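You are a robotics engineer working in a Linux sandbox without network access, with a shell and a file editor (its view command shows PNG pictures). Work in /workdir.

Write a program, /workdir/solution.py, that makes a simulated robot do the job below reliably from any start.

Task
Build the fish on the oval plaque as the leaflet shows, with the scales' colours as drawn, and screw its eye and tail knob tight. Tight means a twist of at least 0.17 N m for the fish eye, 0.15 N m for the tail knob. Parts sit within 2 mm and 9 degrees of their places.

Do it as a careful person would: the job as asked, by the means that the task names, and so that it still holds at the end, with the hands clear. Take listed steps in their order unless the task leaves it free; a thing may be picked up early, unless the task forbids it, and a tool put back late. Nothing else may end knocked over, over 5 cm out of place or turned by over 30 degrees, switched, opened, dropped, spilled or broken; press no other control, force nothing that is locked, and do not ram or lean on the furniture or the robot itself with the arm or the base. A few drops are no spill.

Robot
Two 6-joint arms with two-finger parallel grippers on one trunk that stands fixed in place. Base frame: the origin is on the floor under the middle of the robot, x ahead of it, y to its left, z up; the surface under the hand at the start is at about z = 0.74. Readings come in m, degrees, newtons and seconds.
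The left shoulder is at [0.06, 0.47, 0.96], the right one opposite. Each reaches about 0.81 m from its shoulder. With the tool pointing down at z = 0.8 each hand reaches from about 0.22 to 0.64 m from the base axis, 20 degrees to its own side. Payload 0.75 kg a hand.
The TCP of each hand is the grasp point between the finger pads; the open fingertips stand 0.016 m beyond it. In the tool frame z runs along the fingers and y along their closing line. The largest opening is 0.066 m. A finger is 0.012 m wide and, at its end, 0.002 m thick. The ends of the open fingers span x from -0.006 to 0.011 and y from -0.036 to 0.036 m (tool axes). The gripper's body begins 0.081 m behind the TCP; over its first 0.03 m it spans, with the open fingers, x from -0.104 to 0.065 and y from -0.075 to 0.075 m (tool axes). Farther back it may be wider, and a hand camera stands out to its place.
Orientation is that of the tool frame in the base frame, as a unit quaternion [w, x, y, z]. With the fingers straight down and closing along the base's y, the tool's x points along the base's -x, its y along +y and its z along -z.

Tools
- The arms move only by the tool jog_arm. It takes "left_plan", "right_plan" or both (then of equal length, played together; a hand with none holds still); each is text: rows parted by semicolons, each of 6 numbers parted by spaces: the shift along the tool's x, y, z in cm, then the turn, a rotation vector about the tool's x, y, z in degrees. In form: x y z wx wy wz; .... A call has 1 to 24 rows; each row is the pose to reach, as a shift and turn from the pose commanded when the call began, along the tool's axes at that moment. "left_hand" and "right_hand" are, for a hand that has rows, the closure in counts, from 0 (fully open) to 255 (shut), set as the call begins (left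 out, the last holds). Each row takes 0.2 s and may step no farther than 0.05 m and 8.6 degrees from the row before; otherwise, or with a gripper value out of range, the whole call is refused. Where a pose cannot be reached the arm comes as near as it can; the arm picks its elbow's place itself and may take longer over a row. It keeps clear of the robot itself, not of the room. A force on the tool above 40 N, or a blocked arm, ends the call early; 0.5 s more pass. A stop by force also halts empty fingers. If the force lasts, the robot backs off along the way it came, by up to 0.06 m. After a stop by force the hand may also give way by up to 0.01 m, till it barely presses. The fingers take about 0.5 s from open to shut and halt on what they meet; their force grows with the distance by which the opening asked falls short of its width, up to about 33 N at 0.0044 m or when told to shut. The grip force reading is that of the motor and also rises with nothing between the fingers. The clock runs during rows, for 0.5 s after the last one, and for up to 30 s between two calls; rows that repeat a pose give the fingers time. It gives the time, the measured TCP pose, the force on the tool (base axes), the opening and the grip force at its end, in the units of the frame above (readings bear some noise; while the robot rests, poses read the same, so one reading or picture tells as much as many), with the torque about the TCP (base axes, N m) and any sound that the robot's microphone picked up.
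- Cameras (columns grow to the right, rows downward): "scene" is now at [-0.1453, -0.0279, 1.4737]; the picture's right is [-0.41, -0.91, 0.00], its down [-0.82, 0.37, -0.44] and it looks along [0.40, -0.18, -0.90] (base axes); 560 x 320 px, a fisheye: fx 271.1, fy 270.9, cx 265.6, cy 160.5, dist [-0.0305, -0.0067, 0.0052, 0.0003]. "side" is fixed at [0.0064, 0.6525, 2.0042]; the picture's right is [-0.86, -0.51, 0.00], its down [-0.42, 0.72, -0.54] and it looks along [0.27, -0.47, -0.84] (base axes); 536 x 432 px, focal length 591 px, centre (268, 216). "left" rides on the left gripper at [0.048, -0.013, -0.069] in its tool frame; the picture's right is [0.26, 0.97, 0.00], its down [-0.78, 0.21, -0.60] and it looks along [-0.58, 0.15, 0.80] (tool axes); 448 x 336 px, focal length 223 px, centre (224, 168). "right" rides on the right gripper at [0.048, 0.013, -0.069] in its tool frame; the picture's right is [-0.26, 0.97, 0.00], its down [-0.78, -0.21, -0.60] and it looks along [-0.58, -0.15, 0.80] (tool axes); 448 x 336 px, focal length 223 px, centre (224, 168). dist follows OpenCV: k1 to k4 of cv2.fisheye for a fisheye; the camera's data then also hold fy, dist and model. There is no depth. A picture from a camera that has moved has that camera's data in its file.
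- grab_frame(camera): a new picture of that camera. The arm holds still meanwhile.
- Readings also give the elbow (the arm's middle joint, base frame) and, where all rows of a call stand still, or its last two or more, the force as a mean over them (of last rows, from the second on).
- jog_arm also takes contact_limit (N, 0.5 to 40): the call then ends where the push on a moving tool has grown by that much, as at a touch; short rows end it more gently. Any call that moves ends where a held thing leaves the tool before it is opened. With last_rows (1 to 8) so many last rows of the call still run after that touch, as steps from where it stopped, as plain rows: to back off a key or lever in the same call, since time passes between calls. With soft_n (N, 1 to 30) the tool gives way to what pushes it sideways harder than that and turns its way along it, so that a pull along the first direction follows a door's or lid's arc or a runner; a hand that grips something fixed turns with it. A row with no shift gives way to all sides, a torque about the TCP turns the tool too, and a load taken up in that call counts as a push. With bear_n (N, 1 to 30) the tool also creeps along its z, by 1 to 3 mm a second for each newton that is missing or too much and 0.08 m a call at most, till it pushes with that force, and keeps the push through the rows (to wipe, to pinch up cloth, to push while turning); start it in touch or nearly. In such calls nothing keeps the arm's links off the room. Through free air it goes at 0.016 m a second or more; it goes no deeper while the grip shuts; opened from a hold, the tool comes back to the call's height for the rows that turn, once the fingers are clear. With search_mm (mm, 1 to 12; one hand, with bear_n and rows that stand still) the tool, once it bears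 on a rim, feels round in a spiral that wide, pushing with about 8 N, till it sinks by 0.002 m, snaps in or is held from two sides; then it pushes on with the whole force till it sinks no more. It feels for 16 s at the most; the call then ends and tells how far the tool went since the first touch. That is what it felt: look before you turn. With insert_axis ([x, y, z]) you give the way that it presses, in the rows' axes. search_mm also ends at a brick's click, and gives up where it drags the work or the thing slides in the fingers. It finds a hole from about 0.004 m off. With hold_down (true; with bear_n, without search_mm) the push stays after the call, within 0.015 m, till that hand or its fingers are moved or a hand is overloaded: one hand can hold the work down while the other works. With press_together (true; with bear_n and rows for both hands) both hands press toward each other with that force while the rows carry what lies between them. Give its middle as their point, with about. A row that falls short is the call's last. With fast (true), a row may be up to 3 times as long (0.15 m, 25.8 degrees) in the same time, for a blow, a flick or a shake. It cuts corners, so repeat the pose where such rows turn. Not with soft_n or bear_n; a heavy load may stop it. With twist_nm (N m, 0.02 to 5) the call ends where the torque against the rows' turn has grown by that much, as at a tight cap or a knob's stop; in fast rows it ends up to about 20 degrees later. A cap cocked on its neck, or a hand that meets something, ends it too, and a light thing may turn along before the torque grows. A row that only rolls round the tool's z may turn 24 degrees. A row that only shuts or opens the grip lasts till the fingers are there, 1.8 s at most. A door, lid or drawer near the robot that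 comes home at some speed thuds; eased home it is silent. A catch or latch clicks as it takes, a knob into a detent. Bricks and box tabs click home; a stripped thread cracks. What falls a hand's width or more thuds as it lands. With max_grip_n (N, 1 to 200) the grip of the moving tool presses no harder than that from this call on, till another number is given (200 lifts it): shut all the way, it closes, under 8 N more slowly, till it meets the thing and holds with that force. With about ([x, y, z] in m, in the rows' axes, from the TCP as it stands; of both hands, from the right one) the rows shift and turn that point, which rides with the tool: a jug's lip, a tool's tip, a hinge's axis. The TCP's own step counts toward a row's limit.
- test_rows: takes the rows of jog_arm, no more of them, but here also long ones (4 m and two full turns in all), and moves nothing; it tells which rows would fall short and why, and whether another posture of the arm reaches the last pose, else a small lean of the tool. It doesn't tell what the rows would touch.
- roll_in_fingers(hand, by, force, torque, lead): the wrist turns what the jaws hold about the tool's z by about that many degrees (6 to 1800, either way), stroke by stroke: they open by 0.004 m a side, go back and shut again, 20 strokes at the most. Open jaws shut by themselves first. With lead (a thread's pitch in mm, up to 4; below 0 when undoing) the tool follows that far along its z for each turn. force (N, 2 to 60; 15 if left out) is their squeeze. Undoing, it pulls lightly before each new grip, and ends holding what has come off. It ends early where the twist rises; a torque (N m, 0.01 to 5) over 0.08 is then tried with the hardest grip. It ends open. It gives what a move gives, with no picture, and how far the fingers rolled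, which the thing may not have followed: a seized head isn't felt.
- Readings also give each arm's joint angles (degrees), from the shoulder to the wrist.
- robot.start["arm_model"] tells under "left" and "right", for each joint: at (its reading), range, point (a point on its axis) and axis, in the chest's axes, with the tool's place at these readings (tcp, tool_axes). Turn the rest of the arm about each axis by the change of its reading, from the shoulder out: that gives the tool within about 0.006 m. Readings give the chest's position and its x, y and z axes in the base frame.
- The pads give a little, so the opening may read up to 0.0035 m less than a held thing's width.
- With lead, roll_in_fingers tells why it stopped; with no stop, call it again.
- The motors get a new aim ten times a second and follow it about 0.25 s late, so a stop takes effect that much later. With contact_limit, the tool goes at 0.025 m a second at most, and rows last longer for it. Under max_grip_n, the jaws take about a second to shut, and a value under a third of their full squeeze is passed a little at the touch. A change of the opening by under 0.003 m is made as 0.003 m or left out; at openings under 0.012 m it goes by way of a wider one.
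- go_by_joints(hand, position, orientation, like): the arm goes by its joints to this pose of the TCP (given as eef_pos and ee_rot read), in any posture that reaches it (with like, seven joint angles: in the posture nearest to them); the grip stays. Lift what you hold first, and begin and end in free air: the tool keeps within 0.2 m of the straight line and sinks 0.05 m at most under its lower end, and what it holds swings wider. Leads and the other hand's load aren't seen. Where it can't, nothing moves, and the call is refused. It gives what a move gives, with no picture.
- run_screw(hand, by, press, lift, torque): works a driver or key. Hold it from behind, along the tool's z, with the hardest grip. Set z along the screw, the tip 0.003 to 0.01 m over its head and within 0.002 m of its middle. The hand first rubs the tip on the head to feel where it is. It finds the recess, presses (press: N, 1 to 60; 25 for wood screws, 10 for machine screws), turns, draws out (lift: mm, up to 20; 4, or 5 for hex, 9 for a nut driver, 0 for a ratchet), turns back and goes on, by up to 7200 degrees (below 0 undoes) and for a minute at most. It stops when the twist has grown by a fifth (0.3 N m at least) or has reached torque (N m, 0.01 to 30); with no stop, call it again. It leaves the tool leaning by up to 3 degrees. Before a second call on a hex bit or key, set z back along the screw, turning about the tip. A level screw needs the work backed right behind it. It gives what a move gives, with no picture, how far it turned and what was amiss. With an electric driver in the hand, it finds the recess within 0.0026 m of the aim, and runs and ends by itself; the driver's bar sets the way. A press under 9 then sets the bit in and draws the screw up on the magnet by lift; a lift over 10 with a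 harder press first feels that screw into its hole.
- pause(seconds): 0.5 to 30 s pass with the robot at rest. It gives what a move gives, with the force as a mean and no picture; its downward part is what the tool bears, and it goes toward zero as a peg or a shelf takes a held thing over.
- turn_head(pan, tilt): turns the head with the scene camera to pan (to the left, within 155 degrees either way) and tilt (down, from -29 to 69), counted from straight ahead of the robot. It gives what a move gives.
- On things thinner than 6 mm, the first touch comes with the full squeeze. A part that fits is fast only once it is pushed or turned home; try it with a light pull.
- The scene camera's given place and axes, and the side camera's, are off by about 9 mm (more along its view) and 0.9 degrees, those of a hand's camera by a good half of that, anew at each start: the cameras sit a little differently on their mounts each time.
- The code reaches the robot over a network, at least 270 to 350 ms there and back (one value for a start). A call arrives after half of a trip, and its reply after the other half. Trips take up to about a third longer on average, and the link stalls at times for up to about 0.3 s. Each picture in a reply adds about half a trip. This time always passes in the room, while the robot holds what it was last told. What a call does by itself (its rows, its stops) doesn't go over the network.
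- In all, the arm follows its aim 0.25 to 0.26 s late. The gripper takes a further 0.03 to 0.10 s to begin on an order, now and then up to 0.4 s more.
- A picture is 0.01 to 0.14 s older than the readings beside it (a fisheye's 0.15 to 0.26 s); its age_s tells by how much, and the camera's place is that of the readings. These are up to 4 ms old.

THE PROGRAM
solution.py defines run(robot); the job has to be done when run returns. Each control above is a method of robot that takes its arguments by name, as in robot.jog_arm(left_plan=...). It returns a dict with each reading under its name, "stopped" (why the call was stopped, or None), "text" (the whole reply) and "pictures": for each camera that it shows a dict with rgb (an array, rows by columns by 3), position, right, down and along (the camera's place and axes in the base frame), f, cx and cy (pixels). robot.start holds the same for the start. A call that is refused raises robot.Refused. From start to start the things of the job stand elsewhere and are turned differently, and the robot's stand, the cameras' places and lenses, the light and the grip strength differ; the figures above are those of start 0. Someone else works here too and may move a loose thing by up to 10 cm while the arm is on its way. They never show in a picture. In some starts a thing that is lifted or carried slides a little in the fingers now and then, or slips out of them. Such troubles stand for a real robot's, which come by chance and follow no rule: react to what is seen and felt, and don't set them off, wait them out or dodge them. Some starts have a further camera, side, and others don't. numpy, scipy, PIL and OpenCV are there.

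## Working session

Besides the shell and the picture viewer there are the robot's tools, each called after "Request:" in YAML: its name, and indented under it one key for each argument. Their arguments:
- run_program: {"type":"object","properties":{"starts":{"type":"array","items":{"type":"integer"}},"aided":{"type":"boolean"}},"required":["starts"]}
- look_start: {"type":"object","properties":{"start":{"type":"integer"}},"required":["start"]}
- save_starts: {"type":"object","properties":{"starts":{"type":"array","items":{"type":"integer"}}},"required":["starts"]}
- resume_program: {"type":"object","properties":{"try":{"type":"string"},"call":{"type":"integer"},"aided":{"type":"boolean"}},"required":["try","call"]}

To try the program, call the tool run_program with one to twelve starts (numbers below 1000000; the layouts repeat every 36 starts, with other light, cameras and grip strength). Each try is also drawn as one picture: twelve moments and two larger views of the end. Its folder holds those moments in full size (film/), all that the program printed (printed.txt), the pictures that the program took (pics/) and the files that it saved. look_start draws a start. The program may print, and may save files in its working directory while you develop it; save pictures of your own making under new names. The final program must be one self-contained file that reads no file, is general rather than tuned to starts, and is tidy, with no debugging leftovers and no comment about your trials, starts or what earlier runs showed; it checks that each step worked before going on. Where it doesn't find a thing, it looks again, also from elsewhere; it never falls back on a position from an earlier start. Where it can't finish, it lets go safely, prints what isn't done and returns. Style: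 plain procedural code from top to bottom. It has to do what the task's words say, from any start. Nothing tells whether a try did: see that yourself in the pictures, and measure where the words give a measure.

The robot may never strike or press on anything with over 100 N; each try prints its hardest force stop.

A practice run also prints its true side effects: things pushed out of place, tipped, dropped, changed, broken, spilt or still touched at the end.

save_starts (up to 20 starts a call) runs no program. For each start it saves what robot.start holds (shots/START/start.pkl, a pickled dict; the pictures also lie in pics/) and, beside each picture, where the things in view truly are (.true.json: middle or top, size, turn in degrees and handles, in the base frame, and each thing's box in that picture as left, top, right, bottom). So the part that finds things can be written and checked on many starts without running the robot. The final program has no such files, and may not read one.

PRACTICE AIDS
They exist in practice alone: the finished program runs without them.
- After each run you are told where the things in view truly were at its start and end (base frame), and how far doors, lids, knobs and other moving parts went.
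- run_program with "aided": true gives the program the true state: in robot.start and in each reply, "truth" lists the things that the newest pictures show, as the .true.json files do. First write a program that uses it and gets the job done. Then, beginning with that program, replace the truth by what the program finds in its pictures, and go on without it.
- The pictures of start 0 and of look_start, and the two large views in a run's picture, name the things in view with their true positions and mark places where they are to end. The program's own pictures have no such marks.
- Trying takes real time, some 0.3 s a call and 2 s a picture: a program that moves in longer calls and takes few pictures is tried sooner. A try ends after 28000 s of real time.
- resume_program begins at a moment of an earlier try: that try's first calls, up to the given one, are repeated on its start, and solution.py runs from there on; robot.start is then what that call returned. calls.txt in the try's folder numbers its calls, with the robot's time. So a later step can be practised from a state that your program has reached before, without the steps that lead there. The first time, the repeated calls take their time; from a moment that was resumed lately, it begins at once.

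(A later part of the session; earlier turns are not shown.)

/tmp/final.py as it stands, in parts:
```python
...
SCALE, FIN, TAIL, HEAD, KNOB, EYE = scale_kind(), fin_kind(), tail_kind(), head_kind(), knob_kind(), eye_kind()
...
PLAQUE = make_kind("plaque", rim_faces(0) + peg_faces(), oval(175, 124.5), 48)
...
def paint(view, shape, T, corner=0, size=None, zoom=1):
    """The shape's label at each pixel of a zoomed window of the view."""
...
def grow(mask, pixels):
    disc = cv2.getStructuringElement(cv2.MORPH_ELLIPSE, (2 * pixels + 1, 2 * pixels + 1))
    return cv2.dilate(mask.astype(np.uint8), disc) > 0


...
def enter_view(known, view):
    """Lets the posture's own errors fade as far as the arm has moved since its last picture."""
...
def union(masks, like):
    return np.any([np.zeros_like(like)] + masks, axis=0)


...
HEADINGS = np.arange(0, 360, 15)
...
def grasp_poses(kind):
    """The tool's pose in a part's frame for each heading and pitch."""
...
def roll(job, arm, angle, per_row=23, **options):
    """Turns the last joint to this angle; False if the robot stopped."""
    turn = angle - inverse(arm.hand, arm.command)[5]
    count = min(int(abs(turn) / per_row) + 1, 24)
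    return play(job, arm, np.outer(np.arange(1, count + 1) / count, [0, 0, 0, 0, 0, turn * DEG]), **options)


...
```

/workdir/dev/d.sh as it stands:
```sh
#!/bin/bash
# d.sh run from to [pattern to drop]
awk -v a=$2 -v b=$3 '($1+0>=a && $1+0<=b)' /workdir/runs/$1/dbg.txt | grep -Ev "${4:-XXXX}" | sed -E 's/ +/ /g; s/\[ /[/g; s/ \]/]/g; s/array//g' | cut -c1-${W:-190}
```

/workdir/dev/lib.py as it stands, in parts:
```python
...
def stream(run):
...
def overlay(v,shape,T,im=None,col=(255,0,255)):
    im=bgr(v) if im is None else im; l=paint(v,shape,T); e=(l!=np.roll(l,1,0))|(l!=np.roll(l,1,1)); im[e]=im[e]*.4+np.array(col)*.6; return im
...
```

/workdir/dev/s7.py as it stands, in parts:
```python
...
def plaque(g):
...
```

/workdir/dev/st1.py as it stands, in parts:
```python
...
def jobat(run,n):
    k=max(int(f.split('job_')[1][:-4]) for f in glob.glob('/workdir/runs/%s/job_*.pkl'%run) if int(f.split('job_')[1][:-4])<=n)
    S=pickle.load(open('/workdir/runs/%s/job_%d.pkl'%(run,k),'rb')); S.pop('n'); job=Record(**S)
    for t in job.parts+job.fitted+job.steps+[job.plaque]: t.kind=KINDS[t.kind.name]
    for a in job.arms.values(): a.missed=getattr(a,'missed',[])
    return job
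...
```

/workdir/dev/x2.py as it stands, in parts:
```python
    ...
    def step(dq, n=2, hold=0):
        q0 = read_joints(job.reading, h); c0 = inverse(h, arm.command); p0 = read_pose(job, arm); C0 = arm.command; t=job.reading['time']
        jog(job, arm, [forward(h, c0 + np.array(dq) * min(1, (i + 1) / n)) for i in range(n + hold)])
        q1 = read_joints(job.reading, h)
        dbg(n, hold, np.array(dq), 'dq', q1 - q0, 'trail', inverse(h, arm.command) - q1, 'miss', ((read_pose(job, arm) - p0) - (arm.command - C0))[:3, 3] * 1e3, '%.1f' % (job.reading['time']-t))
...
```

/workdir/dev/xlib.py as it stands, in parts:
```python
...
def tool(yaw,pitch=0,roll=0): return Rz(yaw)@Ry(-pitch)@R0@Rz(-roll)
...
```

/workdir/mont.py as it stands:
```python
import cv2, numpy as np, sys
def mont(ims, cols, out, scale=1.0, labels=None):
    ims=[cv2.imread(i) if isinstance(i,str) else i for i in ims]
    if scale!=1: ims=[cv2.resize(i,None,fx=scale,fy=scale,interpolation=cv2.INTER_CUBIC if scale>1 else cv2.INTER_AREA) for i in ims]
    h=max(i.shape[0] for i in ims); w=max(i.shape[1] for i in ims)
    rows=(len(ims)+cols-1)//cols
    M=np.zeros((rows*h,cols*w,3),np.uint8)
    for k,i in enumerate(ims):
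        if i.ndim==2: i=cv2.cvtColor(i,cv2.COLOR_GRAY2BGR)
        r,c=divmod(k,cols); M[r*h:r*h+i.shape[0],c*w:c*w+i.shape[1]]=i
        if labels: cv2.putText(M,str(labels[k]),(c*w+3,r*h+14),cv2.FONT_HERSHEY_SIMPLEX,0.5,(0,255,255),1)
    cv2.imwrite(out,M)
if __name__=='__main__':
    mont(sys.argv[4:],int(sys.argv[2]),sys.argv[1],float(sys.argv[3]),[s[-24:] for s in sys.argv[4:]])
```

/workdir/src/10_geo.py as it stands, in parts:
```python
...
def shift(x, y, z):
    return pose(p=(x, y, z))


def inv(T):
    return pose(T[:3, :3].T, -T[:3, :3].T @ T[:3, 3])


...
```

```bash
cd /workdir && W=150 dev/d.sh 030_start78 600 628; echo ...; W=150 dev/d.sh 030_start78 663 690; echo ...;  W=150 dev/d.sh 030_start78 734 775
```

```text
600 fit track_plaque 600 plaque 0.50 strain 0.5 x [0.43 0.49 0.11 -0.01 -0.02 -0.13]
600 fit track_work 600 scale 0.87 strain 3.0 x [0.71 0.06 -0.82 0.51 -0.49 0.59]
600 fit track_work 600 scale 0.85 strain 2.7 x [-0.25 0.55 -0.78 0.47 0.32 1.2]
600 fit pose_on_seat 600 scale 0.71 strain 0.5 x [0.88 -0.41 -1.02 -0.57 -0.8 0.26]
600 RESULT red scale [0.59 -0.2 -1.02] tilt 1.0 yaw 0.3 None
600 ===== head [0.31 -0.54] right 0.0 pitch 0 False t 1087.9
603 fit <genexpr> 603 head 0.74 strain 5.6 x [-0.28 2.56 -0.36 0.63 0.65 0.44]
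603 fit <genexpr> 603 head 0.76 strain 13.4 x [-0.3 2.97 0.37 1.42 0.51 0.45]
603 fit fit_loose 603 head 0.73 strain 9.0 x [-0.32 2.58 -0.29 0.85 0.78 0.47]
603 sighted [0.51 1.43 -0.39 0.13 0.3 0.05] tool off [0.85 -3.77 -40.91 0.4 -0.34 0.32]
605 fit <genexpr> 605 head 0.74 strain 1.2 x [0.16 0.2 -0.61 0.31 0.24 -0.03]
605 fit <genexpr> 605 head 0.72 strain 7.7 x [0.05 0.54 0.07 1.05 0.22 0.1]
605 fit fit_loose 605 head 0.73 strain 0.7 x [0.18 0.22 -0.63 0.22 0.19 -0.05]
605 sighted [0.73 1.24 -0.6 -0.02 0.06 -0.1] tool off [1.58 -1.92 -16.86 0. 0.3 0.31]
607 fit <genexpr> 607 head 0.75 strain 1.2 x [-0.09 0.16 -0.67 0.15 0.32 0.11]
607 fit <genexpr> 607 head 0.70 strain 9.0 x [-0.24 0.5 -0.09 0.9 0.54 0.14]
607 fit fit_loose 607 head 0.74 strain 4.3 x [-0.15 0.21 -0.44 0.53 0.48 0.15]
607 sighted [0.75 1.05 -0.49 0.16 0.25 -0.16] tool off [0.09 -2.04 -0.64 0.32 -0.35 -0.28]
608 grip 0.0278 0.027800000000000002
612 fit measure_load 612 head 0.84 strain 0.3 x [0.2 0.05 0.52 -0.01 0.05 0.02]
612 fit measure_load 612 head 0.84 strain 0.0 x [0.24 -0.01 0.37 -0.07 -0.03 -0.02]
612 fit track_plaque 612 plaque 0.42 strain 1.5 x [1.24 1.64 -0.47 0.23 -0.15 0.14]
612 fit track_work 612 scale 0.43 strain 6.5 x [-0.65 -0.81 0.89 1.6 -0.33 -1.87]
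614 fit measure_load 614 head 0.85 strain 0.3 x [0.25 0.03 0.43 -0.03 -0.12 -0.]
614 fit measure_load 614 head 0.85 strain 0.0 x [0.18 0. 0.52 0.14 0.13 0.05]
614 fit track_plaque 614 plaque 0.48 strain 0.3 x [-0.06 -0. -0.21 0.04 -0.02 0.13]
614 fit track_work 614 scale 0.45 strain 4.0 x [-0.26 -0.67 0.17 1.38 -0.28 -1.92]
614 aim [0.9 0.87 43.43 -0.15 -0.31 0.19] held [3.25 0.14 32.28]
616 fit measure_load 616 head 0.86 strain 0.3 x [0.22 0.05 0.41 -0.1 0.06 -0.03]
616 fit measure_load 616 head 0.87 strain 0.0 x [0.2 0.04 0.46 0.04 0.1 0.01]
616 fit track_plaque 616 plaque 0.54 strain 0.2 x [0.17 -0.1 -0.23 0.01 -0.02 -0.08]
616 fit track_work 616 scale 0.41 strain 4.9 x [-0.43 -0.79 0.1 1.09 -0.45 -2.68]
616 fit track_work 616 scale 0.80 strain 2.1 x [-0.1 -0.31 1.19 -0.25 -0.41 0.11]
616 aim [0.15 1.11 35.11 -0.08 0.06 -0.08] held [3.28 0.16 32.29]
617 dab [0. 0.] 0 [-0.79 0.61 31.36 0.17 0.2 0.28] [-3.0, -1.6, 14.7]
618 wiggled [-0.82 0.78 29.46 0.29 0.28 0.34] [0.6, 0.4, 12.5]
619 STOPPED jog_arm stopped in row 5 (right hand): the force on the tool passed its limit at 52 N (the readings are from after the stop); the commande
622 fit measure_load 622 head 0.86 strain 16.9 x [0.77 0.1 4.04 0.02 -0.34 0.24]
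622 fit measure_load 622 head 0.85 strain 1.1 x [0.69 0.09 4.17 0.13 -0.19 0.29]
622 fit track_plaque 622 plaque 0.54 strain 0.1 x [0.2 0. -0.13 -0.01 -0.02 0.02]
622 fit track_work 622 scale 0.40 strain 3.1 x [-0.59 -0.51 -0.06 1.03 -0.59 -1.18]
622 fit track_work 622 scale 0.76 strain 3.4 x [-0.53 0.22 1.47 -0.03 -0.67 0.11]
622 ON head [-1.5 2.58 31.87 0.81 0.03 0.77] [-1.1, -1.7, -3.2]
623 STOPPED jog_arm stopped in row 3 (right hand): the force on the tool passed its limit at 52 N (the readings are from after the stop); the commande
625 dab [0. 0.] 0 [-3.4 5.06 32.03 1.47 0.82 0.41] [2.5, 0.6, 0.5]
626 fit measure_load 626 head 0.85 strain 17.2 x [0.85 0.12 4.06 0.08 -0.66 0.21]
626 fit measure_load 626 head 0.85 strain 1.1 x [0.8 0.09 4.14 0.27 -0.58 0.27]
626 fit track_plaque 626 plaque 0.40 strain 1.2 x [-0.54 0.46 -0.2 0.02 0.05 0.04]
626 fit track_work 626 scale 0.37 strain 1.8 x [-0.41 -0.59 -0.11 0.95 -0.34 -0.69]
626 fit track_work 626 scale 0.94 strain 6.2 x [-1.13 0.2 1.91 -0.42 -0.83 0.31]
626 ON head [-2.78 5.9 31.62 1.66 0.28 0.53] [2.5, 0.6, 0.5]
627 STOPPED jog_arm stopped in row 3 (right hand): the force on the tool passed its limit at 60 N (the readings are from after the stop); the commande
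...
663 fit <genexpr> 660 head 0.81 strain 0.1 x [0.41 0.02 -0.33 -0.06 -1.03 -0.13]
663 fit <genexpr> 660 head 0.83 strain 0.0 x [0. 0.01 -0.05 0.08 -0.12 -0.04]
663 fit fit_loose 660 head 0.81 strain 0.0 x [0.09 0.05 -0.21 0.17 0.45 -0.18]
663 fit <genexpr> 663 head 0.88 strain 0.2 x [0.83 0.7 0.42 0.82 0.2 -0.07]
663 fit <genexpr> 663 head 0.81 strain 0.3 x [0.7 0.83 0.77 0.92 0.59 -0.18]
663 fit fit_loose 663 head 0.88 strain 0.2 x [0.79 0.68 0.28 0.81 0.36 -0.01]
663 fit <genexpr> 660 head 0.81 strain 0.3 x [-0.44 -0.8 -0.91 -0.94 -1.02 0.04]
663 fit <genexpr> 660 head 0.83 strain 0.3 x [-0.75 -0.83 -0.6 -1.24 -0.35 0.08]
663 fit fit_loose 660 head 0.81 strain 0.2 x [-0.65 -0.8 -0.83 -0.72 -0.07 0.06]
663 fit <genexpr> 663 head 0.88 strain 0.1 x [0.18 -0.14 -0.45 -0.15 -0.73 0.17]
663 fit <genexpr> 663 head 0.81 strain 0.0 x [-0.01 0.01 0.04 -0.01 0.01 0.06]
663 fit fit_loose 663 head 0.87 strain 0.0 x [0.13 -0.12 -0.48 0.05 -0.35 0.2]
663 INSPECT! [0.51 -0.45] 0.86 ('head', 0, ([0.51, -0.44, 0.74]))
663 fit <genexpr> 663 head 0.88 strain 1.0 x [0.73 0.63 -0.17 0.03 0.46 0.1]
663 fit <genexpr> 663 head 0.81 strain 6.5 x [0.56 0.78 0.25 0.25 1.14 -0.02]
663 fit fit_loose 663 head 0.88 strain 4.4 x [0.64 0.67 -0.09 0.23 0.94 0.13]
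663 ===== head [0.51 -0.44] right -0.6 pitch 0 False t 1210.3
666 fit <genexpr> 666 head 0.86 strain 0.8 x [-1.91 0.44 -0.72 -0.17 0.4 -0.04]
666 fit <genexpr> 666 head 0.85 strain 2.9 x [-2.15 0.41 -0.51 0.4 0.7 0.14]
666 fit fit_loose 666 head 0.86 strain 1.1 x [-1.94 0.4 -0.56 0.22 0.43 0.04]
666 sighted [-0.74 0.81 -0.37 -0.09 -0.05 -0.09] tool off [-1.59 -1.12 -40.55 -0.12 -0.24 -0.31]
668 fit <genexpr> 668 head 0.86 strain 0.4 x [0.05 -0.15 -0.23 0.05 -0.25 0.06]
668 fit <genexpr> 668 head 0.84 strain 2.6 x [-0.21 -0.2 -0.23 0.55 0.29 0.14]
668 fit fit_loose 668 head 0.86 strain 2.1 x [-0.14 -0.14 -0.08 0.42 0.38 0.12]
668 sighted [-0.25 0.18 0.02 0.25 0.02 0.15] tool off [0.46 0.31 -16.46 0.5 -0.2 -0.12]
670 fit <genexpr> 670 head 0.84 strain 3.0 x [0.35 0.15 -0.42 -0.32 -0.56 -0.11]
670 fit <genexpr> 670 head 0.83 strain 0.3 x [0.09 0.08 -0.51 0.18 0.07 -0.04]
670 fit fit_loose 670 head 0.85 strain 0.3 x [0.11 0.1 -0.36 0.15 0.15 -0.01]
670 sighted [-0. 0.16 -0.26 0.09 -0.1 0.17] tool off [-0.15 1.18 0.14 0.04 -0.09 -0.24]
671 grip 0.0278 0.027800000000000002
675 fit measure_load 675 head 0.76 strain 5.2 x [-0.44 0.62 -1.36 1.78 0.17 0.35]
675 fit measure_load 675 head 0.83 strain 0.4 x [0.54 0.24 -1.56 1.26 -3.27 0.21]
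675 fit track_plaque 675 plaque None
675 LINE UP FAILED
677 fit track_plaque 677 plaque None
677 fit track_plaque 677 plaque None
677 fit track_plaque 677 plaque None
677 fit track_plaque 677 plaque None
679 fit track_plaque 679 plaque None
679 fit track_plaque 679 plaque 0.30 strain 1.4 x [-0.68 -4.64 0.87 -0.33 0.02 0.55]
679 fit track_plaque 679 plaque 0.32 strain 1.7 x [-0.81 -5.67 0.31 -0.16 -0.07 2.33]
679 fit track_plaque 679 plaque 0.28 strain 0.9 x [-0.99 3.87 -0.34 0.14 -0.02 -1.76]
681 fit track_plaque 681 plaque 0.67 strain 1.3 x [-4.09 4.18 0.53 0.21 0.13 1.12]
683 fit measure_load 683 head 0.78 strain 5.8 x [-0.37 0.41 -2.02 1.24 0.2 0.31]
683 fit measure_load 683 head 0.83 strain 0.4 x [0.56 0.33 -1.35 1.44 -3.37 0.22]
683 fit track_plaque 683 plaque 0.58 strain 3.0 x [2.57 -1.06 0.06 0.05 -0.21 1.33]
685 fit measure_load 685 head 0.82 strain 7.9 x [0.12 0.26 -2.37 1.1 -1.32 0.21]
685 fit measure_load 685 head 0.84 strain 0.3 x [0.63 0.28 -1.52 1.27 -3.53 0.18]
685 fit track_plaque 685 plaque 0.50 strain 0.3 x [0.04 -0.39 -0.21 0.09 -0.05 0.12]
685 aim [1.98 -0.17 43.81 -0.35 -1.95 -0.11] held [3.42 0.23 34.32]
687 fit measure_load 687 head 0.80 strain 6.2 x [-0.34 0.47 -1.92 1.56 0.03 0.34]
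687 fit measure_load 687 head 0.84 strain 0.4 x [0.51 0.33 -1.55 1.34 -3.07 0.21]
687 fit track_plaque 687 plaque 0.56 strain 0.3 x [-0.61 -0.03 0.09 0.03 0. -0.01]
687 aim [-0.13 -0.22 36.09 0.3 1.2 0.51] held [3.81 0.55 33.87]
688 dab [0. 0.] 0 [0.52 -0.32 30.4 0.18 0.18 -0.01] [-5.7, -2.8, 12.6]
689 wiggled [1.06 -0.13 28.8 0.05 0.13 0.1] [-2.6, -1.9, 9.6]
690 STOPPED jog_arm stopped in row 5 (right hand): the force on the tool passed its limit at 43 N (the readings are from after the stop); the commande
...
734 fit <genexpr> 731 head 0.81 strain 0.0 x [0.25 0.07 -0.23 0.37 -0.27 -0.1]
734 fit <genexpr> 731 head 0.83 strain 0.0 x [-0. 0.04 0.01 0.19 -0.06 0.02]
734 fit fit_loose 731 head 0.80 strain 0.1 x [0.06 0.05 -0.22 0.12 0.62 -0.17]
734 fit <genexpr> 734 head 0.87 strain 0.3 x [0.75 0.45 -0.17 1.28 -0.1 0.06]
734 fit <genexpr> 734 head 0.80 strain 0.2 x [0.68 0.54 0.15 1.08 0.05 -0.03]
734 fit fit_loose 734 head 0.87 strain 0.2 x [0.74 0.45 -0.2 1.2 -0.06 0.1]
734 fit <genexpr> 731 head 0.81 strain 0.2 x [-0.46 -0.51 -0.44 -0.92 -0.27 -0.07]
734 fit <genexpr> 731 head 0.83 strain 0.3 x [-0.75 -0.59 -0.11 -1.36 0.23 -0.04]
734 fit fit_loose 731 head 0.81 strain 0.2 x [-0.62 -0.52 -0.45 -0.81 0.51 -0.08]
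734 fit <genexpr> 734 head 0.87 strain 0.0 x [-0.02 -0.13 -0.33 0.07 0.23 0.14]
734 fit <genexpr> 734 head 0.81 strain 0.0 x [-0.11 0.03 0.15 0.22 0.53 0.01]
734 fit fit_loose 734 head 0.87 strain 0.0 x [0.02 -0.12 -0.43 0.15 0.02 0.12]
734 INSPECT! [0.51 -0.45] 0.86 ('head', 1, ([0.51, -0.44, 0.74]))
734 fit <genexpr> 734 head 0.87 strain 1.2 x [0.12 0.02 -0.11 0.13 0.49 0.]
734 fit <genexpr> 734 head 0.81 strain 11.9 x [-0.12 0.18 0.24 0.25 1.59 -0.09]
734 fit fit_loose 734 head 0.87 strain 4.4 x [0.02 -0.01 -0.31 0.2 0.97 0.01]
734 ===== head [0.51 -0.44] right -0.4 pitch 0 False t 1367.2
737 fit <genexpr> 737 head 0.87 strain 1.1 x [-1.94 0.28 -1.71 -0.2 0.33 -0.01]
737 fit <genexpr> 737 head 0.83 strain 5.7 x [-2.16 0.47 -1.39 0.07 1.12 -0.17]
737 fit fit_loose 737 head 0.87 strain 4.2 x [-2.07 0.29 -1.72 0.07 0.94 0.05]
737 sighted [0.46 0.24 -0.92 -0.03 0.17 0.09] tool off [-0.62 0.83 -39.55 -0.42 -0.51 -0.17]
739 fit <genexpr> 739 head 0.86 strain 1.4 x [0.8 0.09 0.07 -0.21 -0.44 -0.04]
739 fit <genexpr> 739 head 0.81 strain 2.6 x [0.54 0.23 0.31 0.49 0.36 -0.08]
739 fit fit_loose 739 head 0.85 strain 0.6 x [0.77 0.09 0.17 -0.12 -0.28 0.02]
739 sighted [0.45 0.55 -0.05 -0.2 -0.43 -0.02] tool off [1.13 -0.83 -13.73 0.32 1.07 -0.13]
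741 fit <genexpr> 741 head 0.86 strain 0.3 x [-0.38 0.4 -0.42 -0.01 -0.14 0.09]
741 fit <genexpr> 741 head 0.79 strain 2.6 x [-0.6 0.49 -0.17 0.4 0.47 -0.02]
741 fit fit_loose 741 head 0.86 strain 0.1 x [-0.41 0.37 -0.39 -0.05 0.02 0.09]
741 sighted [0.16 0.89 -0.32 -0.11 -0.2 0.06] tool off [-0.26 -0.08 -0.06 -0.15 -0.44 0.2]
742 grip 0.0278 0.027800000000000002
746 fit measure_load 746 head 0.80 strain 2.0 x [0.58 -0.12 1.21 0.31 -0.34 0.12]
746 fit measure_load 746 head 0.80 strain 0.2 x [0.57 -0.13 1.26 0.21 -0.32 0.13]
746 fit track_plaque 746 plaque None
746 fit track_work 746 scale 0.77 strain 1.9 x [0.13 -2.46 -0.7 -0.15 -0.49 -1.01]
746 fit track_work 746 scale 0.76 strain 3.4 x [0.89 -0.03 -0.48 1.17 -0.53 -1.16]
748 fit measure_load 748 head 0.79 strain 1.9 x [0.54 -0.18 1.23 0.15 -0.2 0.15]
748 fit measure_load 748 head 0.80 strain 0.3 x [0.59 -0.13 1.22 0.38 -0.47 0.12]
748 fit track_plaque 748 plaque 0.81 strain 3.4 x [0.48 -0.12 -1.16 -0.02 -0.15 -0.14]
748 fit track_work 748 scale 0.76 strain 2.1 x [-0.72 -0.31 0.15 0.67 0.34 -0.23]
748 fit track_work 748 scale 0.72 strain 2.6 x [0.46 -0.15 0.1 1.16 -0.75 -0.29]
748 aim [-0.24 0.32 44.25 -0.46 -0.15 0.72] held [3.34 0.07 30.91]
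750 fit measure_load 750 head 0.79 strain 2.0 x [0.6 -0.14 1.21 0.25 -0.45 0.09]
750 fit measure_load 750 head 0.79 strain 0.2 x [0.57 -0.11 1.25 0.29 -0.35 0.11]
750 fit track_plaque 750 plaque 0.84 strain 0.2 x [-0.04 -0.19 -0.16 -0.01 -0. 0.]
750 fit track_work 750 scale 0.76 strain 3.2 x [-0.87 -0.42 -0.23 0.57 0.36 -0.33]
750 fit track_work 750 scale 0.74 strain 2.8 x [0.2 -0.31 -0.55 1.06 -0.93 -0.38]
750 aim [-0.33 -0.26 34.1 -0.34 -0.17 0.23] held [3.31 0.13 30.92]
751 dab [0. 0.] 0 [-1.22 0.55 29.66 0.35 -0.03 -0.11] [1.3, 0.3, 0.6]
752 wiggled [0.46 -2.74 23.52 -0.25 -0.32 0.29] [-1.7, -0.8, -4.0]
754 fit measure_load 754 head 0.81 strain 2.1 x [0.65 -0.19 1.23 0.07 -0.67 -0.3]
754 fit measure_load 754 head 0.80 strain 0.2 x [0.64 -0.21 1.25 -0.05 -0.61 -0.29]
754 fit track_plaque 754 plaque 0.83 strain 3.0 x [0.08 0.27 0.38 -0.01 -0.1 -0.35]
754 fit track_work 754 scale 0.48 strain 5.1 x [0.97 -0.71 -0.49 -0.48 0.84 -0.76]
754 fit track_work 754 scale 0.61 strain 3.4 x [0.85 -0.13 0.79 0.61 0.1 0.11]
754 ON head [0.31 0.01 7.43 -0.54 -0.59 0.12] [-0.9, -0.3, 1.0]
755 dab [0. 0.] 0 [-0.31 -0.95 1.31 -0.12 0.12 -0.26] [-1.5, -0.3, 10.0]
756 fit measure_load 756 head 0.81 strain 8.2 x [1.39 -0.78 1.38 -1.42 -2.53 -0.87]
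756 fit measure_load 756 head 0.81 strain 0.3 x [1.38 -0.77 1.37 -1.22 -2.58 -0.86]
756 fit track_plaque 756 plaque 0.83 strain 1.7 x [-0.05 -0.21 -0.36 0.09 0.02 -0.04]
756 fit track_work 756 scale 0.53 strain 6.8 x [1.43 -0.23 -0.46 -0.83 0.13 -1.2]
756 fit track_work 756 scale 0.61 strain 2.1 x [0.78 0.14 0. 0.56 -0.03 0.61]
756 ON head [0.45 -0.42 0.79 -1.66 -1.92 -0.68] [-1.5, -0.3, 10.0]
760 fit track_plaque 760 plaque 0.81 strain 0.6 x [0.69 -0.13 -0.21 -0.01 -0.1 -0.14]
760 fit track_work 760 scale 0.80 strain 4.1 x [-0.92 -0.38 -0.64 0.84 0.11 0.38]
760 fit track_work 760 scale 0.70 strain 3.3 x [-0.08 -0.15 -0.98 0.89 -1.01 -0.55]
760 fit pose_on_seat 760 head 0.81 strain 0.2 x [-0.41 0.57 0.25 -0.21 0.73 -0.68]
760 RESULT head [-0.13 0.65 0.25] tilt 0.8 yaw -0.7 None
760 ===== tail knob [0.2 -0.57] right 8.1 pitch 24 [0.31 -0.48] t 1426.3
763 fit <genexpr> 763 tail knob 0.39 strain 0.1 x [-2.55 -1.49 -0.51 -0. 0.02 0.4]
763 fit <genexpr> 763 tail knob 0.77 strain 0.2 x [-2.38 -1.28 0.91 -0. 0.08 -0.79]
763 fit fit_loose 763 tail knob 0.37 strain 0.1 x [-2.34 -1.3 1.05 -0. 0.03 0.32]
763 sighted [-2.37 -1.41 0.04 0.01 -0. -0.] tool off [-2.49 0.58 -41.72 0.05 -0.11 0.25]
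765 fit <genexpr> 765 tail knob 0.34 strain 0.0 x [-0.07 0.32 0.6 0. 0.02 0.23]
765 fit <genexpr> 765 tail knob 0.78 strain 0.1 x [-0.23 -0.01 -1.29 -0. 0.03 -0.99]
765 fit fit_loose 765 tail knob 0.35 strain 0.0 x [-0.16 -0.02 -1.33 0. 0. -0.55]
765 sighted [-2.45 -1.3 -0.06 0. -0. -0.] tool off [-2.13 -0.32 -16.7 0.11 -0.47 0.07]
767 fit <genexpr> 767 tail knob 0.42 strain 0.0 x [-0.07 -0.25 -1.17 0. 0.01 0.78]
767 fit <genexpr> 767 tail knob 0.77 strain 0.1 x [-0.18 -0.18 -1.08 -0.09 -0. 1.02]
767 fit fit_loose 767 tail knob 0.42 strain 0.1 x [-0.09 -0.29 -1.46 0.01 0.02 0.7]
767 sighted [-2.5 -1.38 -0.08 0.01 0. 0.] tool off [-2.22 0.84 -1.2 0.14 -0.47 0.04]
769 fit <genexpr> 769 tail knob 0.39 strain 0.0 x [0.05 0.1 0.18 -0. -0.01 0.35]
769 fit <genexpr> 769 tail knob 0.72 strain 0.2 x [-0.05 -0.01 -0.29 -0.05 -0.03 3.43]
769 fit fit_loose 769 tail knob 0.39 strain 0.1 x [0.06 -0.13 -0.94 -0. -0. 1.6]
769 sighted [-2.46 -1.38 -0.05 0.01 -0. -0.] tool off [-1.39 1.1 0.08 -0.01 -0.2 0.06]
770 grip 0.0209 0.02
773 fit measure_load 773 tail knob 0.56 strain 1.0 x [0.53 0.18 -0.74 0.36 -0.22 0.39]
773 fit measure_load 773 tail knob 0.28 strain 2.5 x [2.09 -0.31 -0.31 -1.76 -15.19 -3.82]
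774 set down [-1.27 1.21 -0.78 0.32 0.19 0.09] [-3.9, 0.2, 8.2]
```

```bash
cd /workdir && W=150 dev/d.sh 030_start68 530 600; cat dev/lib.py
```

```text
531 fit <genexpr> 531 scale 0.82 strain 0.1 x [0.4 0.03 -0.29 0.02 -0.08 -0.41]
531 fit <genexpr> 531 scale 0.84 strain 1.6 x [0.29 0.1 -0.85 -0.1 -0.55 -0.45]
531 fit fit_loose 531 scale 0.81 strain 0.1 x [0.3 0.07 -0.44 0.06 -0.01 -0.45]
531 sighted [1.49 -4.41 -1.05 0.07 -0.03 -0.24] tool off [-0.64 -0.46 -15.58 -0.15 -0.25 -0.11]
533 fit <genexpr> 533 scale 0.77 strain 0.4 x [0.11 0.03 0.3 -0.2 -0.15 -0.15]
533 fit <genexpr> 533 scale 0.80 strain 2.6 x [-0.16 0.13 -0.41 -0.3 -0.57 -0.02]
533 fit fit_loose 533 scale 0.77 strain 0.3 x [-0.03 0.06 0.16 -0.18 -0.09 -0.04]
533 sighted [1.31 -4.15 -0.56 -0.07 -0.08 -0.25] tool off [-0.05 -0.14 -0.35 0.14 -0.3 -0.12]
534 grip 0.0116 0.0116
537 fit measure_load 537 scale 0.48 strain 2.2 x [-1.24 0.12 0.4 -0.37 0.71 1.16]
537 fit measure_load 537 scale 0.40 strain 0.7 x [-0.06 0.12 1.61 -0.05 -5.51 0.4]
537 fit track_plaque 537 plaque 0.82 strain 1.2 x [0.37 0.07 -0.08 -0.1 0.15 -0.3]
537 fit track_work 537 scale 0.85 strain 4.4 x [-0.22 0.84 -1.06 0.13 0.46 0.01]
537 fit track_work 537 scale 0.87 strain 0.6 x [0.27 -0.1 -0.32 0.28 -0.23 0.44]
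539 fit measure_load 539 scale 0.67 strain 7.2 x [-0.78 0.42 1.72 1.34 1.86 0.2]
539 fit measure_load 539 scale 0.64 strain 0.4 x [-1.25 0.35 0.9 0.73 2. 0.62]
539 fit track_plaque 539 plaque 0.84 strain 0.9 x [0.01 -0.07 0.23 -0.05 0.04 -0.16]
539 fit track_work 539 scale 0.86 strain 5.4 x [-0.3 0.98 -1.07 0.01 0.33 0.06]
539 fit track_work 539 scale 0.86 strain 1.2 x [0.24 0.1 -0.6 0.49 -0.4 0.29]
539 aim [0.71 1.26 20.1 1.7 1.08 -0.77] held [2.83 -0.38 29.21]
541 fit measure_load 541 scale 0.70 strain 2.6 x [-0.56 0.31 1.19 0.87 0.57 0.37]
541 fit measure_load 541 scale 0.73 strain 0.6 x [-0.34 0.41 1.4 0.98 0.19 0.01]
541 fit track_plaque 541 plaque 0.87 strain 3.0 x [-0.29 -0.41 0.32 -0.02 0.2 -0.09]
541 fit track_work 541 scale 0.88 strain 3.8 x [-0.18 0.87 -0.8 -0.17 0.3 0.17]
541 fit track_work 541 scale 0.87 strain 0.7 x [0.27 -0.15 -0.06 0.2 0.33 0.91]
541 aim [2.31 -1.47 8.1 -0.67 -1.61 0.14] held [3.05 -0.27 29.75]
542 dab [0. 0.] 0 [-0.07 1.11 1.43 0.29 0.16 -0.13] [0.9, 0.7, 4.0]
544 fit measure_load 544 scale 0.77 strain 4.2 x [-0.69 0.37 1.24 1.4 0.77 0.19]
544 fit measure_load 544 scale 0.78 strain 0.8 x [-0.75 0.21 2.24 0.91 2.34 0.3]
544 fit track_plaque 544 plaque 0.89 strain 1.1 x [-0.26 0.16 0.03 0.03 0.14 -0.13]
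544 fit track_work 544 scale 0.88 strain 3.4 x [-0.34 0.7 -0.8 -0.4 0.46 0.42]
544 fit track_work 544 scale 0.82 strain 0.8 x [0.29 -0.19 -0.24 0. -0.06 1.11]
544 ON red scale [0.04 0.02 -0.38 0.52 0.16 -0.25] [-1.7, -1.2, 3.5]
548 fit track_plaque 548 plaque 0.71 strain 1.1 x [0.41 0.17 0.04 0.04 -0.14 -0.17]
548 fit track_work 548 scale 0.88 strain 1.4 x [0.41 0.18 -0.34 0.52 -0.35 0.87]
548 fit track_work 548 scale 0.87 strain 2.5 x [-0.22 0.64 -0.75 0.15 0.39 0.25]
548 fit pose_on_seat 548 scale 0.73 strain 0.3 x [-0.29 -0.13 -0.82 0.14 1.24 0.57]
548 RESULT red scale [0.16 -0.18 -0.83] tilt 1.3 yaw 0.6 None
548 ===== head [0.3 -0.56] right 0.0 pitch 0 False t 957.8
552 fit <genexpr> 552 head 0.90 strain 0.6 x [1.6 -0.58 0.08 -0.02 -0.31 0.12]
552 fit <genexpr> 552 head 0.81 strain 0.1 x [1.4 -0.57 0.3 0.04 -0.08 0.15]
552 fit fit_loose 552 head 0.89 strain 0.4 x [1.45 -0.56 0.29 0.24 0.05 0.15]
552 sighted [1.34 -1.08 0.16 0. 0.06 0.23] tool off [0.29 0.19 -41.06 0.02 -0.37 0.06]
554 fit <genexpr> 554 head 0.90 strain 0.8 x [-0.15 -0.07 -0.15 0.31 0.07 0.04]
554 fit <genexpr> 554 head 0.78 strain 0.1 x [-0.13 -0.11 -0.37 0.07 -0.01 -0.03]
554 fit fit_loose 554 head 0.89 strain 0.8 x [-0.15 -0.08 -0.24 0.3 0.09 0.03]
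554 sighted [1.15 -1.5 -0.17 0.08 0.08 0.37] tool off [-0.92 0.37 -17.63 -0.01 -0.44 -0.]
556 fit <genexpr> 556 head 0.87 strain 0.0 x [0.21 -0.09 -0.22 0.01 -0.03 -0.06]
556 fit <genexpr> 556 head 0.77 strain 0.3 x [0.12 -0.21 -0.32 0.17 0.01 -0.]
556 fit fit_loose 556 head 0.87 strain 0.1 x [0.18 -0.08 -0.22 0.02 0.08 -0.08]
556 sighted [1.29 -1.59 -0.2 -0.12 -0.01 0.3] tool off [-1.55 0.1 -1.13 -0.23 -0.35 0.06]
557 grip 0.0278 0.027800000000000002
559 STOPPED jog_arm stopped in row 6 (right hand): the held thing left the tool; the commanded pose is now the measured one
561 LINE UP FAILED
561 DROPPED head
566 fit track_plaque 566 plaque 0.67 strain 0.4 x [-1.08 0.48 0.03 0.02 0.07 0.11]
566 fit track_work 566 scale 0.77 strain 1.6 x [-0.24 0.15 -1.11 0.06 -0.02 -0.74]
566 fit track_work 566 fin 0.92 strain 3.9 x [-0.38 -0.31 0.84 -1.71 -0.02 -0.16]
568 fit track_plaque 568 plaque 0.64 strain 0.4 x [-0.28 -0.5 0.08 0.03 0. -0.18]
568 fit track_work 568 scale 0.75 strain 1.5 x [-0.05 -0.03 -0.48 -0.08 -1.1 -0.65]
568 fit track_work 568 scale 0.91 strain 0.9 x [0.26 0.14 -0.56 0.2 -0.5 0.]
571 fit <genexpr> 568 head 0.89 strain 1.1 x [-0.6 0.03 1.63 1.92 1.74 1.35]
571 fit <genexpr> 568 head 0.74 strain 1.6 x [-0.72 -0.09 2.02 1.31 2.8 1.53]
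571 fit fit_loose 568 head 0.88 strain 1.3 x [-0.64 0.05 1.57 2.05 1.98 1.33]
571 fit <genexpr> 571 head 0.89 strain 1.8 x [-0.5 1.58 1.91 2.66 1.57 1.39]
571 fit <genexpr> 571 head 0.79 strain 1.3 x [-0.35 1.46 1.81 2.09 1.08 1.29]
571 fit fit_loose 571 head 0.88 strain 1.8 x [-0.43 1.55 1.74 2.77 1.49 1.4]
571 fit <genexpr> 568 head 0.89 strain 0.4 x [-0.45 -1.34 -0.09 0.18 1.13 0.16]
571 fit <genexpr> 568 head 0.75 strain 0.9 x [-0.61 -1.43 0.31 -0.41 2.36 0.35]
571 fit fit_loose 568 head 0.88 strain 0.4 x [-0.45 -1.35 -0.09 0.19 1.07 0.17]
571 fit <genexpr> 571 head 0.88 strain 0.1 x [-0.21 0.17 0.04 0.68 0.57 0.21]
571 fit <genexpr> 571 head 0.78 strain 0.1 x [-0.31 0.08 0.26 0.37 0.6 0.21]
571 fit fit_loose 571 head 0.89 strain 0.2 x [-0.26 0.18 0.18 0.95 0.72 0.24]
571 INSPECT! [0.34 -0.43] 0.86 ('head', 6, ([0.34, -0.44, 0.74]))
571 fit <genexpr> 571 head 0.84 strain 103.7 x [0.83 1.25 2.24 1.73 3.72 -0.23]
571 fit <genexpr> 571 head 0.75 strain 78.6 x [0.84 1.34 3.24 1.88 3.05 -0.09]
571 fit fit_loose 571 head 0.88 strain 186.8 x [0.44 1.49 3.64 2.99 4.75 -0.07]
571 ===== head [0.34 -0.44] right -0.6 pitch 0 False t 1004.3
574 fit <genexpr> 574 head 0.87 strain 179.5 x [0.91 1.33 3.47 2.89 4.64 -0.02]
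574 fit <genexpr> 574 head 0.75 strain 90.2 x [1.3 1.22 3.85 2.38 3.12 -0.16]
574 fit fit_loose 574 head 0.88 strain 208.8 x [0.77 1.42 3.84 3.19 4.98 0.02]
574 NOT SEEN
580 fit track_plaque 580 plaque 0.61 strain 0.1 x [-0.01 -0.32 -0.08 -0.04 0.03 0.15]
580 fit track_work 580 scale 0.75 strain 1.5 x [-0. 0.13 -0.46 -0.13 -1.05 -0.88]
580 fit track_work 580 scale 0.91 strain 2.3 x [0.01 0.44 -0.75 0.22 -1.03 -0.24]
583 fit <genexpr> 580 head 0.87 strain 0.5 x [-0.36 -0.09 1.08 1.3 0.86 1.15]
583 fit <genexpr> 580 head 0.75 strain 0.8 x [-0.47 -0.2 1.53 0.41 2.06 1.34]
583 fit fit_loose 580 head 0.87 strain 0.5 x [-0.38 -0.09 1.06 1.31 1. 1.16]
583 fit <genexpr> 583 head 0.88 strain 0.9 x [-0.18 1.42 1.43 1.76 0.35 1.15]
583 fit <genexpr> 583 head 0.80 strain 0.6 x [-0.14 1.24 1.42 1.16 0.09 1.02]
583 fit fit_loose 583 head 0.88 strain 1.0 x [-0.18 1.46 1.37 1.95 0.39 1.19]
583 fit <genexpr> 580 head 0.87 strain 0.4 x [-0.4 -1.3 -0.21 0.2 1.33 0.09]
583 fit <genexpr> 580 head 0.74 strain 0.9 x [-0.5 -1.42 0.34 -0.69 2.32 0.32]
583 fit fit_loose 580 head 0.87 strain 0.4 x [-0.39 -1.28 -0.37 0.21 1.29 0.06]
583 fit <genexpr> 583 head 0.88 strain 0.2 x [-0.28 0.25 0.36 0.99 0.75 0.23]
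583 fit <genexpr> 583 head 0.80 strain 0.0 x [-0.19 0.05 0.16 0.05 0.46 -0.02]
583 fit fit_loose 583 head 0.88 strain 0.1 x [-0.18 0.22 0.15 0.78 0.64 0.16]
583 INSPECT! [0.34 -0.43] 0.85 ('head', 6, ([0.34, -0.44, 0.74]))
583 fit <genexpr> 583 head 0.82 strain 84.3 x [0.91 1.19 2.24 1.36 3.4 -0.16]
583 fit <genexpr> 583 head 0.71 strain 35.3 x [1.26 1.17 3.05 1.43 1.89 -0.2]
583 fit fit_loose 583 head 0.85 strain 140.4 x [0.64 1.39 3.35 2.48 4.16 -0.1]
583 ===== head [0.34 -0.44] right -0.4 pitch 0 False t 1039.9
586 fit <genexpr> 586 head 0.80 strain 103.2 x [1.35 0.84 2.77 1.71 3.67 -0.33]
586 fit <genexpr> 586 head 0.56 strain 32.6 x [1.48 1.31 3.72 1.59 1.75 -0.25]
586 fit fit_loose 586 head 0.84 strain 138.0 x [1.2 0.87 3.39 2.31 4.14 -0.2]
586 NOT SEEN
592 fit track_plaque 592 plaque 0.61 strain 0.6 x [0.49 -0.15 0.24 -0.05 0.1 -0.1]
592 fit track_work 592 scale 0.74 strain 2.2 x [-0.22 -0.01 -0.8 -0.13 -1.17 -0.5]
592 fit track_work 592 scale 0.90 strain 1.6 x [0.37 0.21 -0.59 0.3 -0.74 0.04]
595 fit <genexpr> 592 head 0.49 strain 1.4 x [0.42 -1.1 1.17 -1.37 2.96 0.49]
595 fit <genexpr> 592 head 0.65 strain 0.1 x [0.19 -0.65 0.67 -0.34 0.71 -0.04]
595 fit fit_loose 592 head 0.46 strain 0.1 x [0.52 -0.42 -0.03 0.36 0.24 0.06]
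595 fit <genexpr> 595 head 0.43 strain 26.8 x [4.92 -11.46 14.04 2.97 -5.5 -4.19]
595 fit <genexpr> 595 head 0.53 strain 18.8 x [8.25 -3.78 5.62 2.84 -7.31 -4.21]
595 fit fit_loose 595 head 0.28 strain 20.9 x [9.67 -1.12 3.18 1.4 -8.16 -4.52]
595 fit <genexpr> 592 head 0.89 strain 0.4 x [-0.61 -1.2 -0.45 0.5 0.98 0.22]
595 fit <genexpr> 592 head 0.75 strain 0.8 x [-0.79 -1.32 0.03 -0.29 2.24 0.43]
595 fit fit_loose 592 head 0.89 strain 0.4 x [-0.65 -1.2 -0.52 0.45 1.15 0.19]
595 fit <genexpr> 595 head 0.87 strain 0.2 x [-0.34 0.22 0.28 0.79 0.85 0.23]
595 fit <genexpr> 595 head 0.78 strain 0.0 x [-0.18 0.05 0.08 0.29 0.37 0.1]
595 fit fit_loose 595 head 0.88 strain 0.2 x [-0.23 0.23 0.13 0.9 0.66 0.21]
595 INSPECT! [0.34 -0.43] 0.86 ('head', 6, ([0.34, -0.44, 0.74]))
595 fit <genexpr> 595 head 0.82 strain 85.0 x [1.21 1.05 2.43 1.71 3.31 -0.16]
595 fit <genexpr> 595 head 0.74 strain 61.2 x [1.2 1.09 3.37 1.49 2.7 -0.22]
595 fit fit_loose 595 head 0.86 strain 163.5 x [0.75 1.31 3.79 2.63 4.49 -0.09]
595 ===== head [0.34 -0.44] right -0.1 pitch 0 False t 1077.6
598 fit <genexpr> 598 head 0.83 strain 149.6 x [-0.05 0.87 3.47 2.44 4.31 0.08]
598 fit <genexpr> 598 head 0.71 strain 98.4 x [-0.31 0.59 4.01 2.29 3.35 -0.46]
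598 fit fit_loose 598 head 0.84 strain 199.4 x [-0.12 0.93 3.85 2.74 5. -0.01]
598 NOT SEEN
import sys,os,glob,pickle,time,json; sys.path.insert(0,'/workdir')
os.environ['OMP_NUM_THREADS']='1'; os.environ['OPENBLAS_NUM_THREADS']='1'
for f in sorted(glob.glob('/workdir/src/*.py')): exec(compile(open(f).read(),f,'exec'))
from mont import mont
np.set_printoptions(suppress=True,linewidth=200,precision=2)
U=np.array([1e3,1e3,1e3,1/DEG,1/DEG,1/DEG])
def mkview(p): return Record(rgb=p['rgb'].astype('f4'),f=p['f'],centre=np.array([p['cx'],p['cy']])-.5,softness=.6,C=from_axes([p['right'],p['down'],p['along']],p['position']))
def show(view,shape,T,size=200):
    u=project(view,apply(T,shape.points)); c=(u.min(0)+u.max(0))/2; r=max((u.max(0)-u.min(0)).max()/2+8,10); r=min(r,260); z=size/(2*r); corner=c-r
    im=cv2.warpAffine(view.rgb,np.array([[z,0,(.5-corner[0])*z-.5],[0,z,(.5-corner[1])*z-.5]]),(size,size),flags=cv2.INTER_CUBIC).clip(0,255).astype('u1')[...,::-1].copy()
    l=paint(view,shape,T,corner,(size,size),z); e=(l!=np.roll(l,1,0))|(l!=np.roll(l,1,1)); o=im.copy(); o[e]=o[e]*.4+np.array([255,0,255])*.6
    return np.vstack([im,o])
def load(run):
    L=pickle.load(open('/workdir/runs/'+run+'/log.pkl','rb')); out=[]
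    for h in HANDS:
        p=L[0]['r']['pictures'][h]; X=inv(forward(h,read_joints(L[0]['r'],h)))@mkview(p).C; vs=[]
        for i,e in enumerate(L):
            if h in e['r'].get('pictures',{}):
                v=mkview(e['r']['pictures'][h]); v.width=e['last'][h+'_width']; v.tag=e['tag']; v.i=i; v.hand=h; v.q=inverse(h,v.C@inv(X)); v.truth=e['r'].get('truth'); v.run=run
                if e['last'][h+'_joint angles'][5]>0: vs.append(v)
        M=fit_mount([v for v in vs if v.width>.065],X)
        for v in vs: v.mount=M; v.free=~finger_mask(v,M); v.C=forward(h,v.q)@M
        out+=vs
    return out
KINDS={k.name:k for k in LOOSE_KINDS+[PLAQUE]}
def stream(run):
    f=open(glob.glob('/workdir/runs/'+run+'/log.bin')[0],'rb'); L=[]
    while 1:
        try: L.append(pickle.load(f))
        except (EOFError,pickle.UnpicklingError): break
    V={}
    for e in L:
        if e['what']=='view':
            v=Record(**e['view']); v.rgb=v.rgb.astype('f4'); v.C=e['C']; v.free=~finger_mask(v,v.mount); V[v.n]=v
    return L,V
def bgr(v): return v.rgb.clip(0,255).astype('u1')[...,::-1].copy()
def overlay(v,shape,T,im=None,col=(255,0,255)):
    im=bgr(v) if im is None else im; l=paint(v,shape,T); e=(l!=np.roll(l,1,0))|(l!=np.roll(l,1,1)); im[e]=im[e]*.4+np.array(col)*.6; return im
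def cached(pat='*',half=None):
    fs=sorted(glob.glob('/workdir/cache/'+pat+'.pkl'))
    for f in fs if half is None else fs[half::2]:
        V,truth=pickle.load(open(f,'rb'))
        for v in V: v.rgb=v.rgb.astype('f4')
        yield os.path.basename(f)[:-4],V,truth
def jobs(pat='*',half=None):
    fs=sorted(glob.glob('/workdir/cache/job_'+pat+'.j'))
    for f in fs if half is None else fs[half::2]:
        job=pickle.load(open(f,'rb'))
        for t in job.parts+[job.plaque]+job.steps: t.kind=KINDS[t.kind]
        yield os.path.basename(f)[4:-2],job
```

```bash
cd /workdir && cat > dev/t78.py <<'E'
__name__='x'
exec(open('/workdir/dev/st1.py').read())
run='030_start78'; L,V=stream(run); ims=[];lab=[]
for n in (600,612,616,687,748,750):
    v=V[n]; job=jobat(run,n); enter_view(job.known,v)
    T=inv(v.C)@job.plaque.T
    im=overlay(v,PLAQUE.shape,T)
    for p in job.fitted[-3:]: im=overlay(v,p.kind.shape,T@p.seat,im,(0,255,0))
    ims.append(im); lab.append(str(n))
mont(ims,3,'/workdir/v/a.png',1,lab)
E
python3 dev/t78.py 2>&1 | tail -3; grep -h "track_plaque" runs/030_start78/dbg.txt | awk '{printf "%s:%s ", $1, $6}' | cut -c1-1500
```

```text
44:0.81 44:0.82 44:0.76 44:0.79 44:0.72 58:0.76 60:0.68 62:0.61 65:0.63 69:0.75 80:0.81 82:0.79 84:0.77 87:0.76 91:0.85 102:0.90 104:0.83 106:0.81 109:0.73 111:0.61 115:0.71 152:0.83 154:0.79 156:0.71 159:0.59 163:0.70 176:0.80 178:0.79 180:0.76 183:0.72 187:0.65 202:0.91 204:0.89 206:0.84 210:0.79 214:0.79 225:0.87 227:0.87 229:0.82 232:0.82 236:0.73 267:0.81 269:0.71 271:0.69 274:0.62 278:0.67 289:0.80 291:0.84 293:0.86 296:0.84 300:0.69 329:0.93 331:0.91 333:0.92 336:0.90 340:0.80 358:0.76 360:0.72 362:0.66 365:0.65 369:0.76 398:0.76 400:0.78 402:0.78 405:0.76 409:0.58 434:0.20 463:0.89 465:0.90 467:0.91 470:0.92 474:0.68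 504:0.96 506:0.96 508:0.95 512:0.95 516:0.65 549:0.90 551:0.88 553:0.85 556:0.88 560:0.68 589:0.70 591:0.80 593:0.84 596:0.88 600:0.50 612:0.42 614:0.48 616:0.54 622:0.54 626:0.40 630:0.40 634:0.31 638:0.03 642:0.32 646:0.72 675:None 677:None 677:None 677:None 677:None 679:None 679:0.30 679:0.32 679:0.28 681:0.67 683:0.58 685:0.50 687:0.56 693:0.50 697:0.50 701:0.47 705:0.45 709:0.46 713:0.42 717:0.31 746:None 748:0.81 750:0.84 754:0.83 756:0.83 760:0.81 790:0.89 792:0.89 794:0.88 798:0.93 801:0.79 808:0.78 815:0.76 820:0.76 825:0.77 830:0.73 835:0.75 840:0.69 847:0.79 884:0.94 886:0.92 888:0.89 891:0.55 894:0.81 900:0.84 906:0.83 912:0.83 919:0.83 928:0.82 934:0.82 941:0.81 
```

View /workdir/v/a.png

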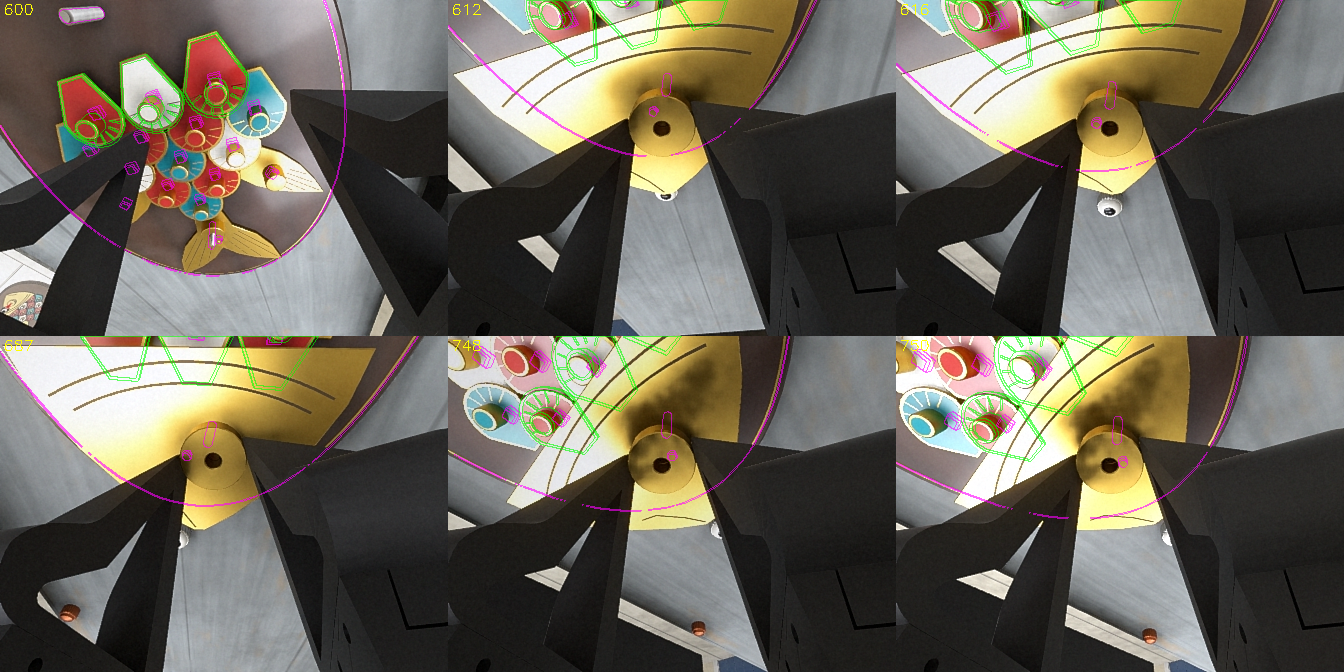

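```bash
cd /workdir && cat > dev/t78b.py <<'E'
__name__='x'
exec(open('/workdir/dev/st1.py').read())
run='030_start78'; L,V=stream(run); v=V[616]; job=jobat(run,616); arm=job.arms['right']; step=job.steps[0]
G=grasp_poses(HEAD)
for i,h in enumerate(HEADINGS):
    out=[]
    for p in (1,2,4):
        g=G[i,p]; tool=job.plaque.T@step.seat@shift(0,0,step.entry+.004)@g; C=tool@arm.mount; T=inv(C)@job.plaque.T
        free=v.free&~grow(paint(v,HEAD.shape,inv(arm.mount)@inv(g)),6)
        m=union([paint(v,q.kind.shape,T@q.seat)>0 for q in job.fitted],free); rim=paint(v,PLAQUE.shape,T)>0; e=rim^np.roll(rim,1,0)|rim^np.roll(rim,1,1); e[0]=0;e[:,0]=0
        out.append('%5d %4d'%((m&free).sum(),(e&free).sum()))
    print(h,' | '.join(out))
E
python3 dev/t78b.py 2>&1 | tail -24
```

```text
0  5601  372 |  4986  334 |  3917   72
15  2789  285 |  1284  205 |   987   22
30  5135  242 |  3499  246 |  1685  115
45  9456  361 |  8044  363 |  5069  236
60 13421  477 | 12078  394 |  8733  386
75 14847  508 | 14256  403 | 12376  426
90 13857  544 | 13531  397 | 13058  485
105 12181  453 | 11814  379 | 11279  444
120  9411  432 |  9339  243 |  8870  335
135  4315  424 |  4871  368 |  4972  370
150  2200  486 |  1173  397 |   399  367
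165  4330  918 |  2302  687 |  1038  559
180  8145  971 |  4732  851 |  2056  672
195  9009  927 |  5804  884 |  3082  726
210  8058  996 |  4860  870 |  2229  699
225  5022  922 |  3087  820 |  2460  452
240  6062  785 |  5720  522 |  5191  367
255  8066  598 |  8413  438 |  9866  385
270 14124  676 | 15118  569 | 12502  510
285 17916  683 | 16834  660 | 15342  561
300 20219  739 | 18694  683 | 15981  620
315 17785  664 | 16124  583 | 14453  624
330 14021  573 | 13433  588 | 12264  524
345  9571  490 |  9951  409 |  8516  368
```

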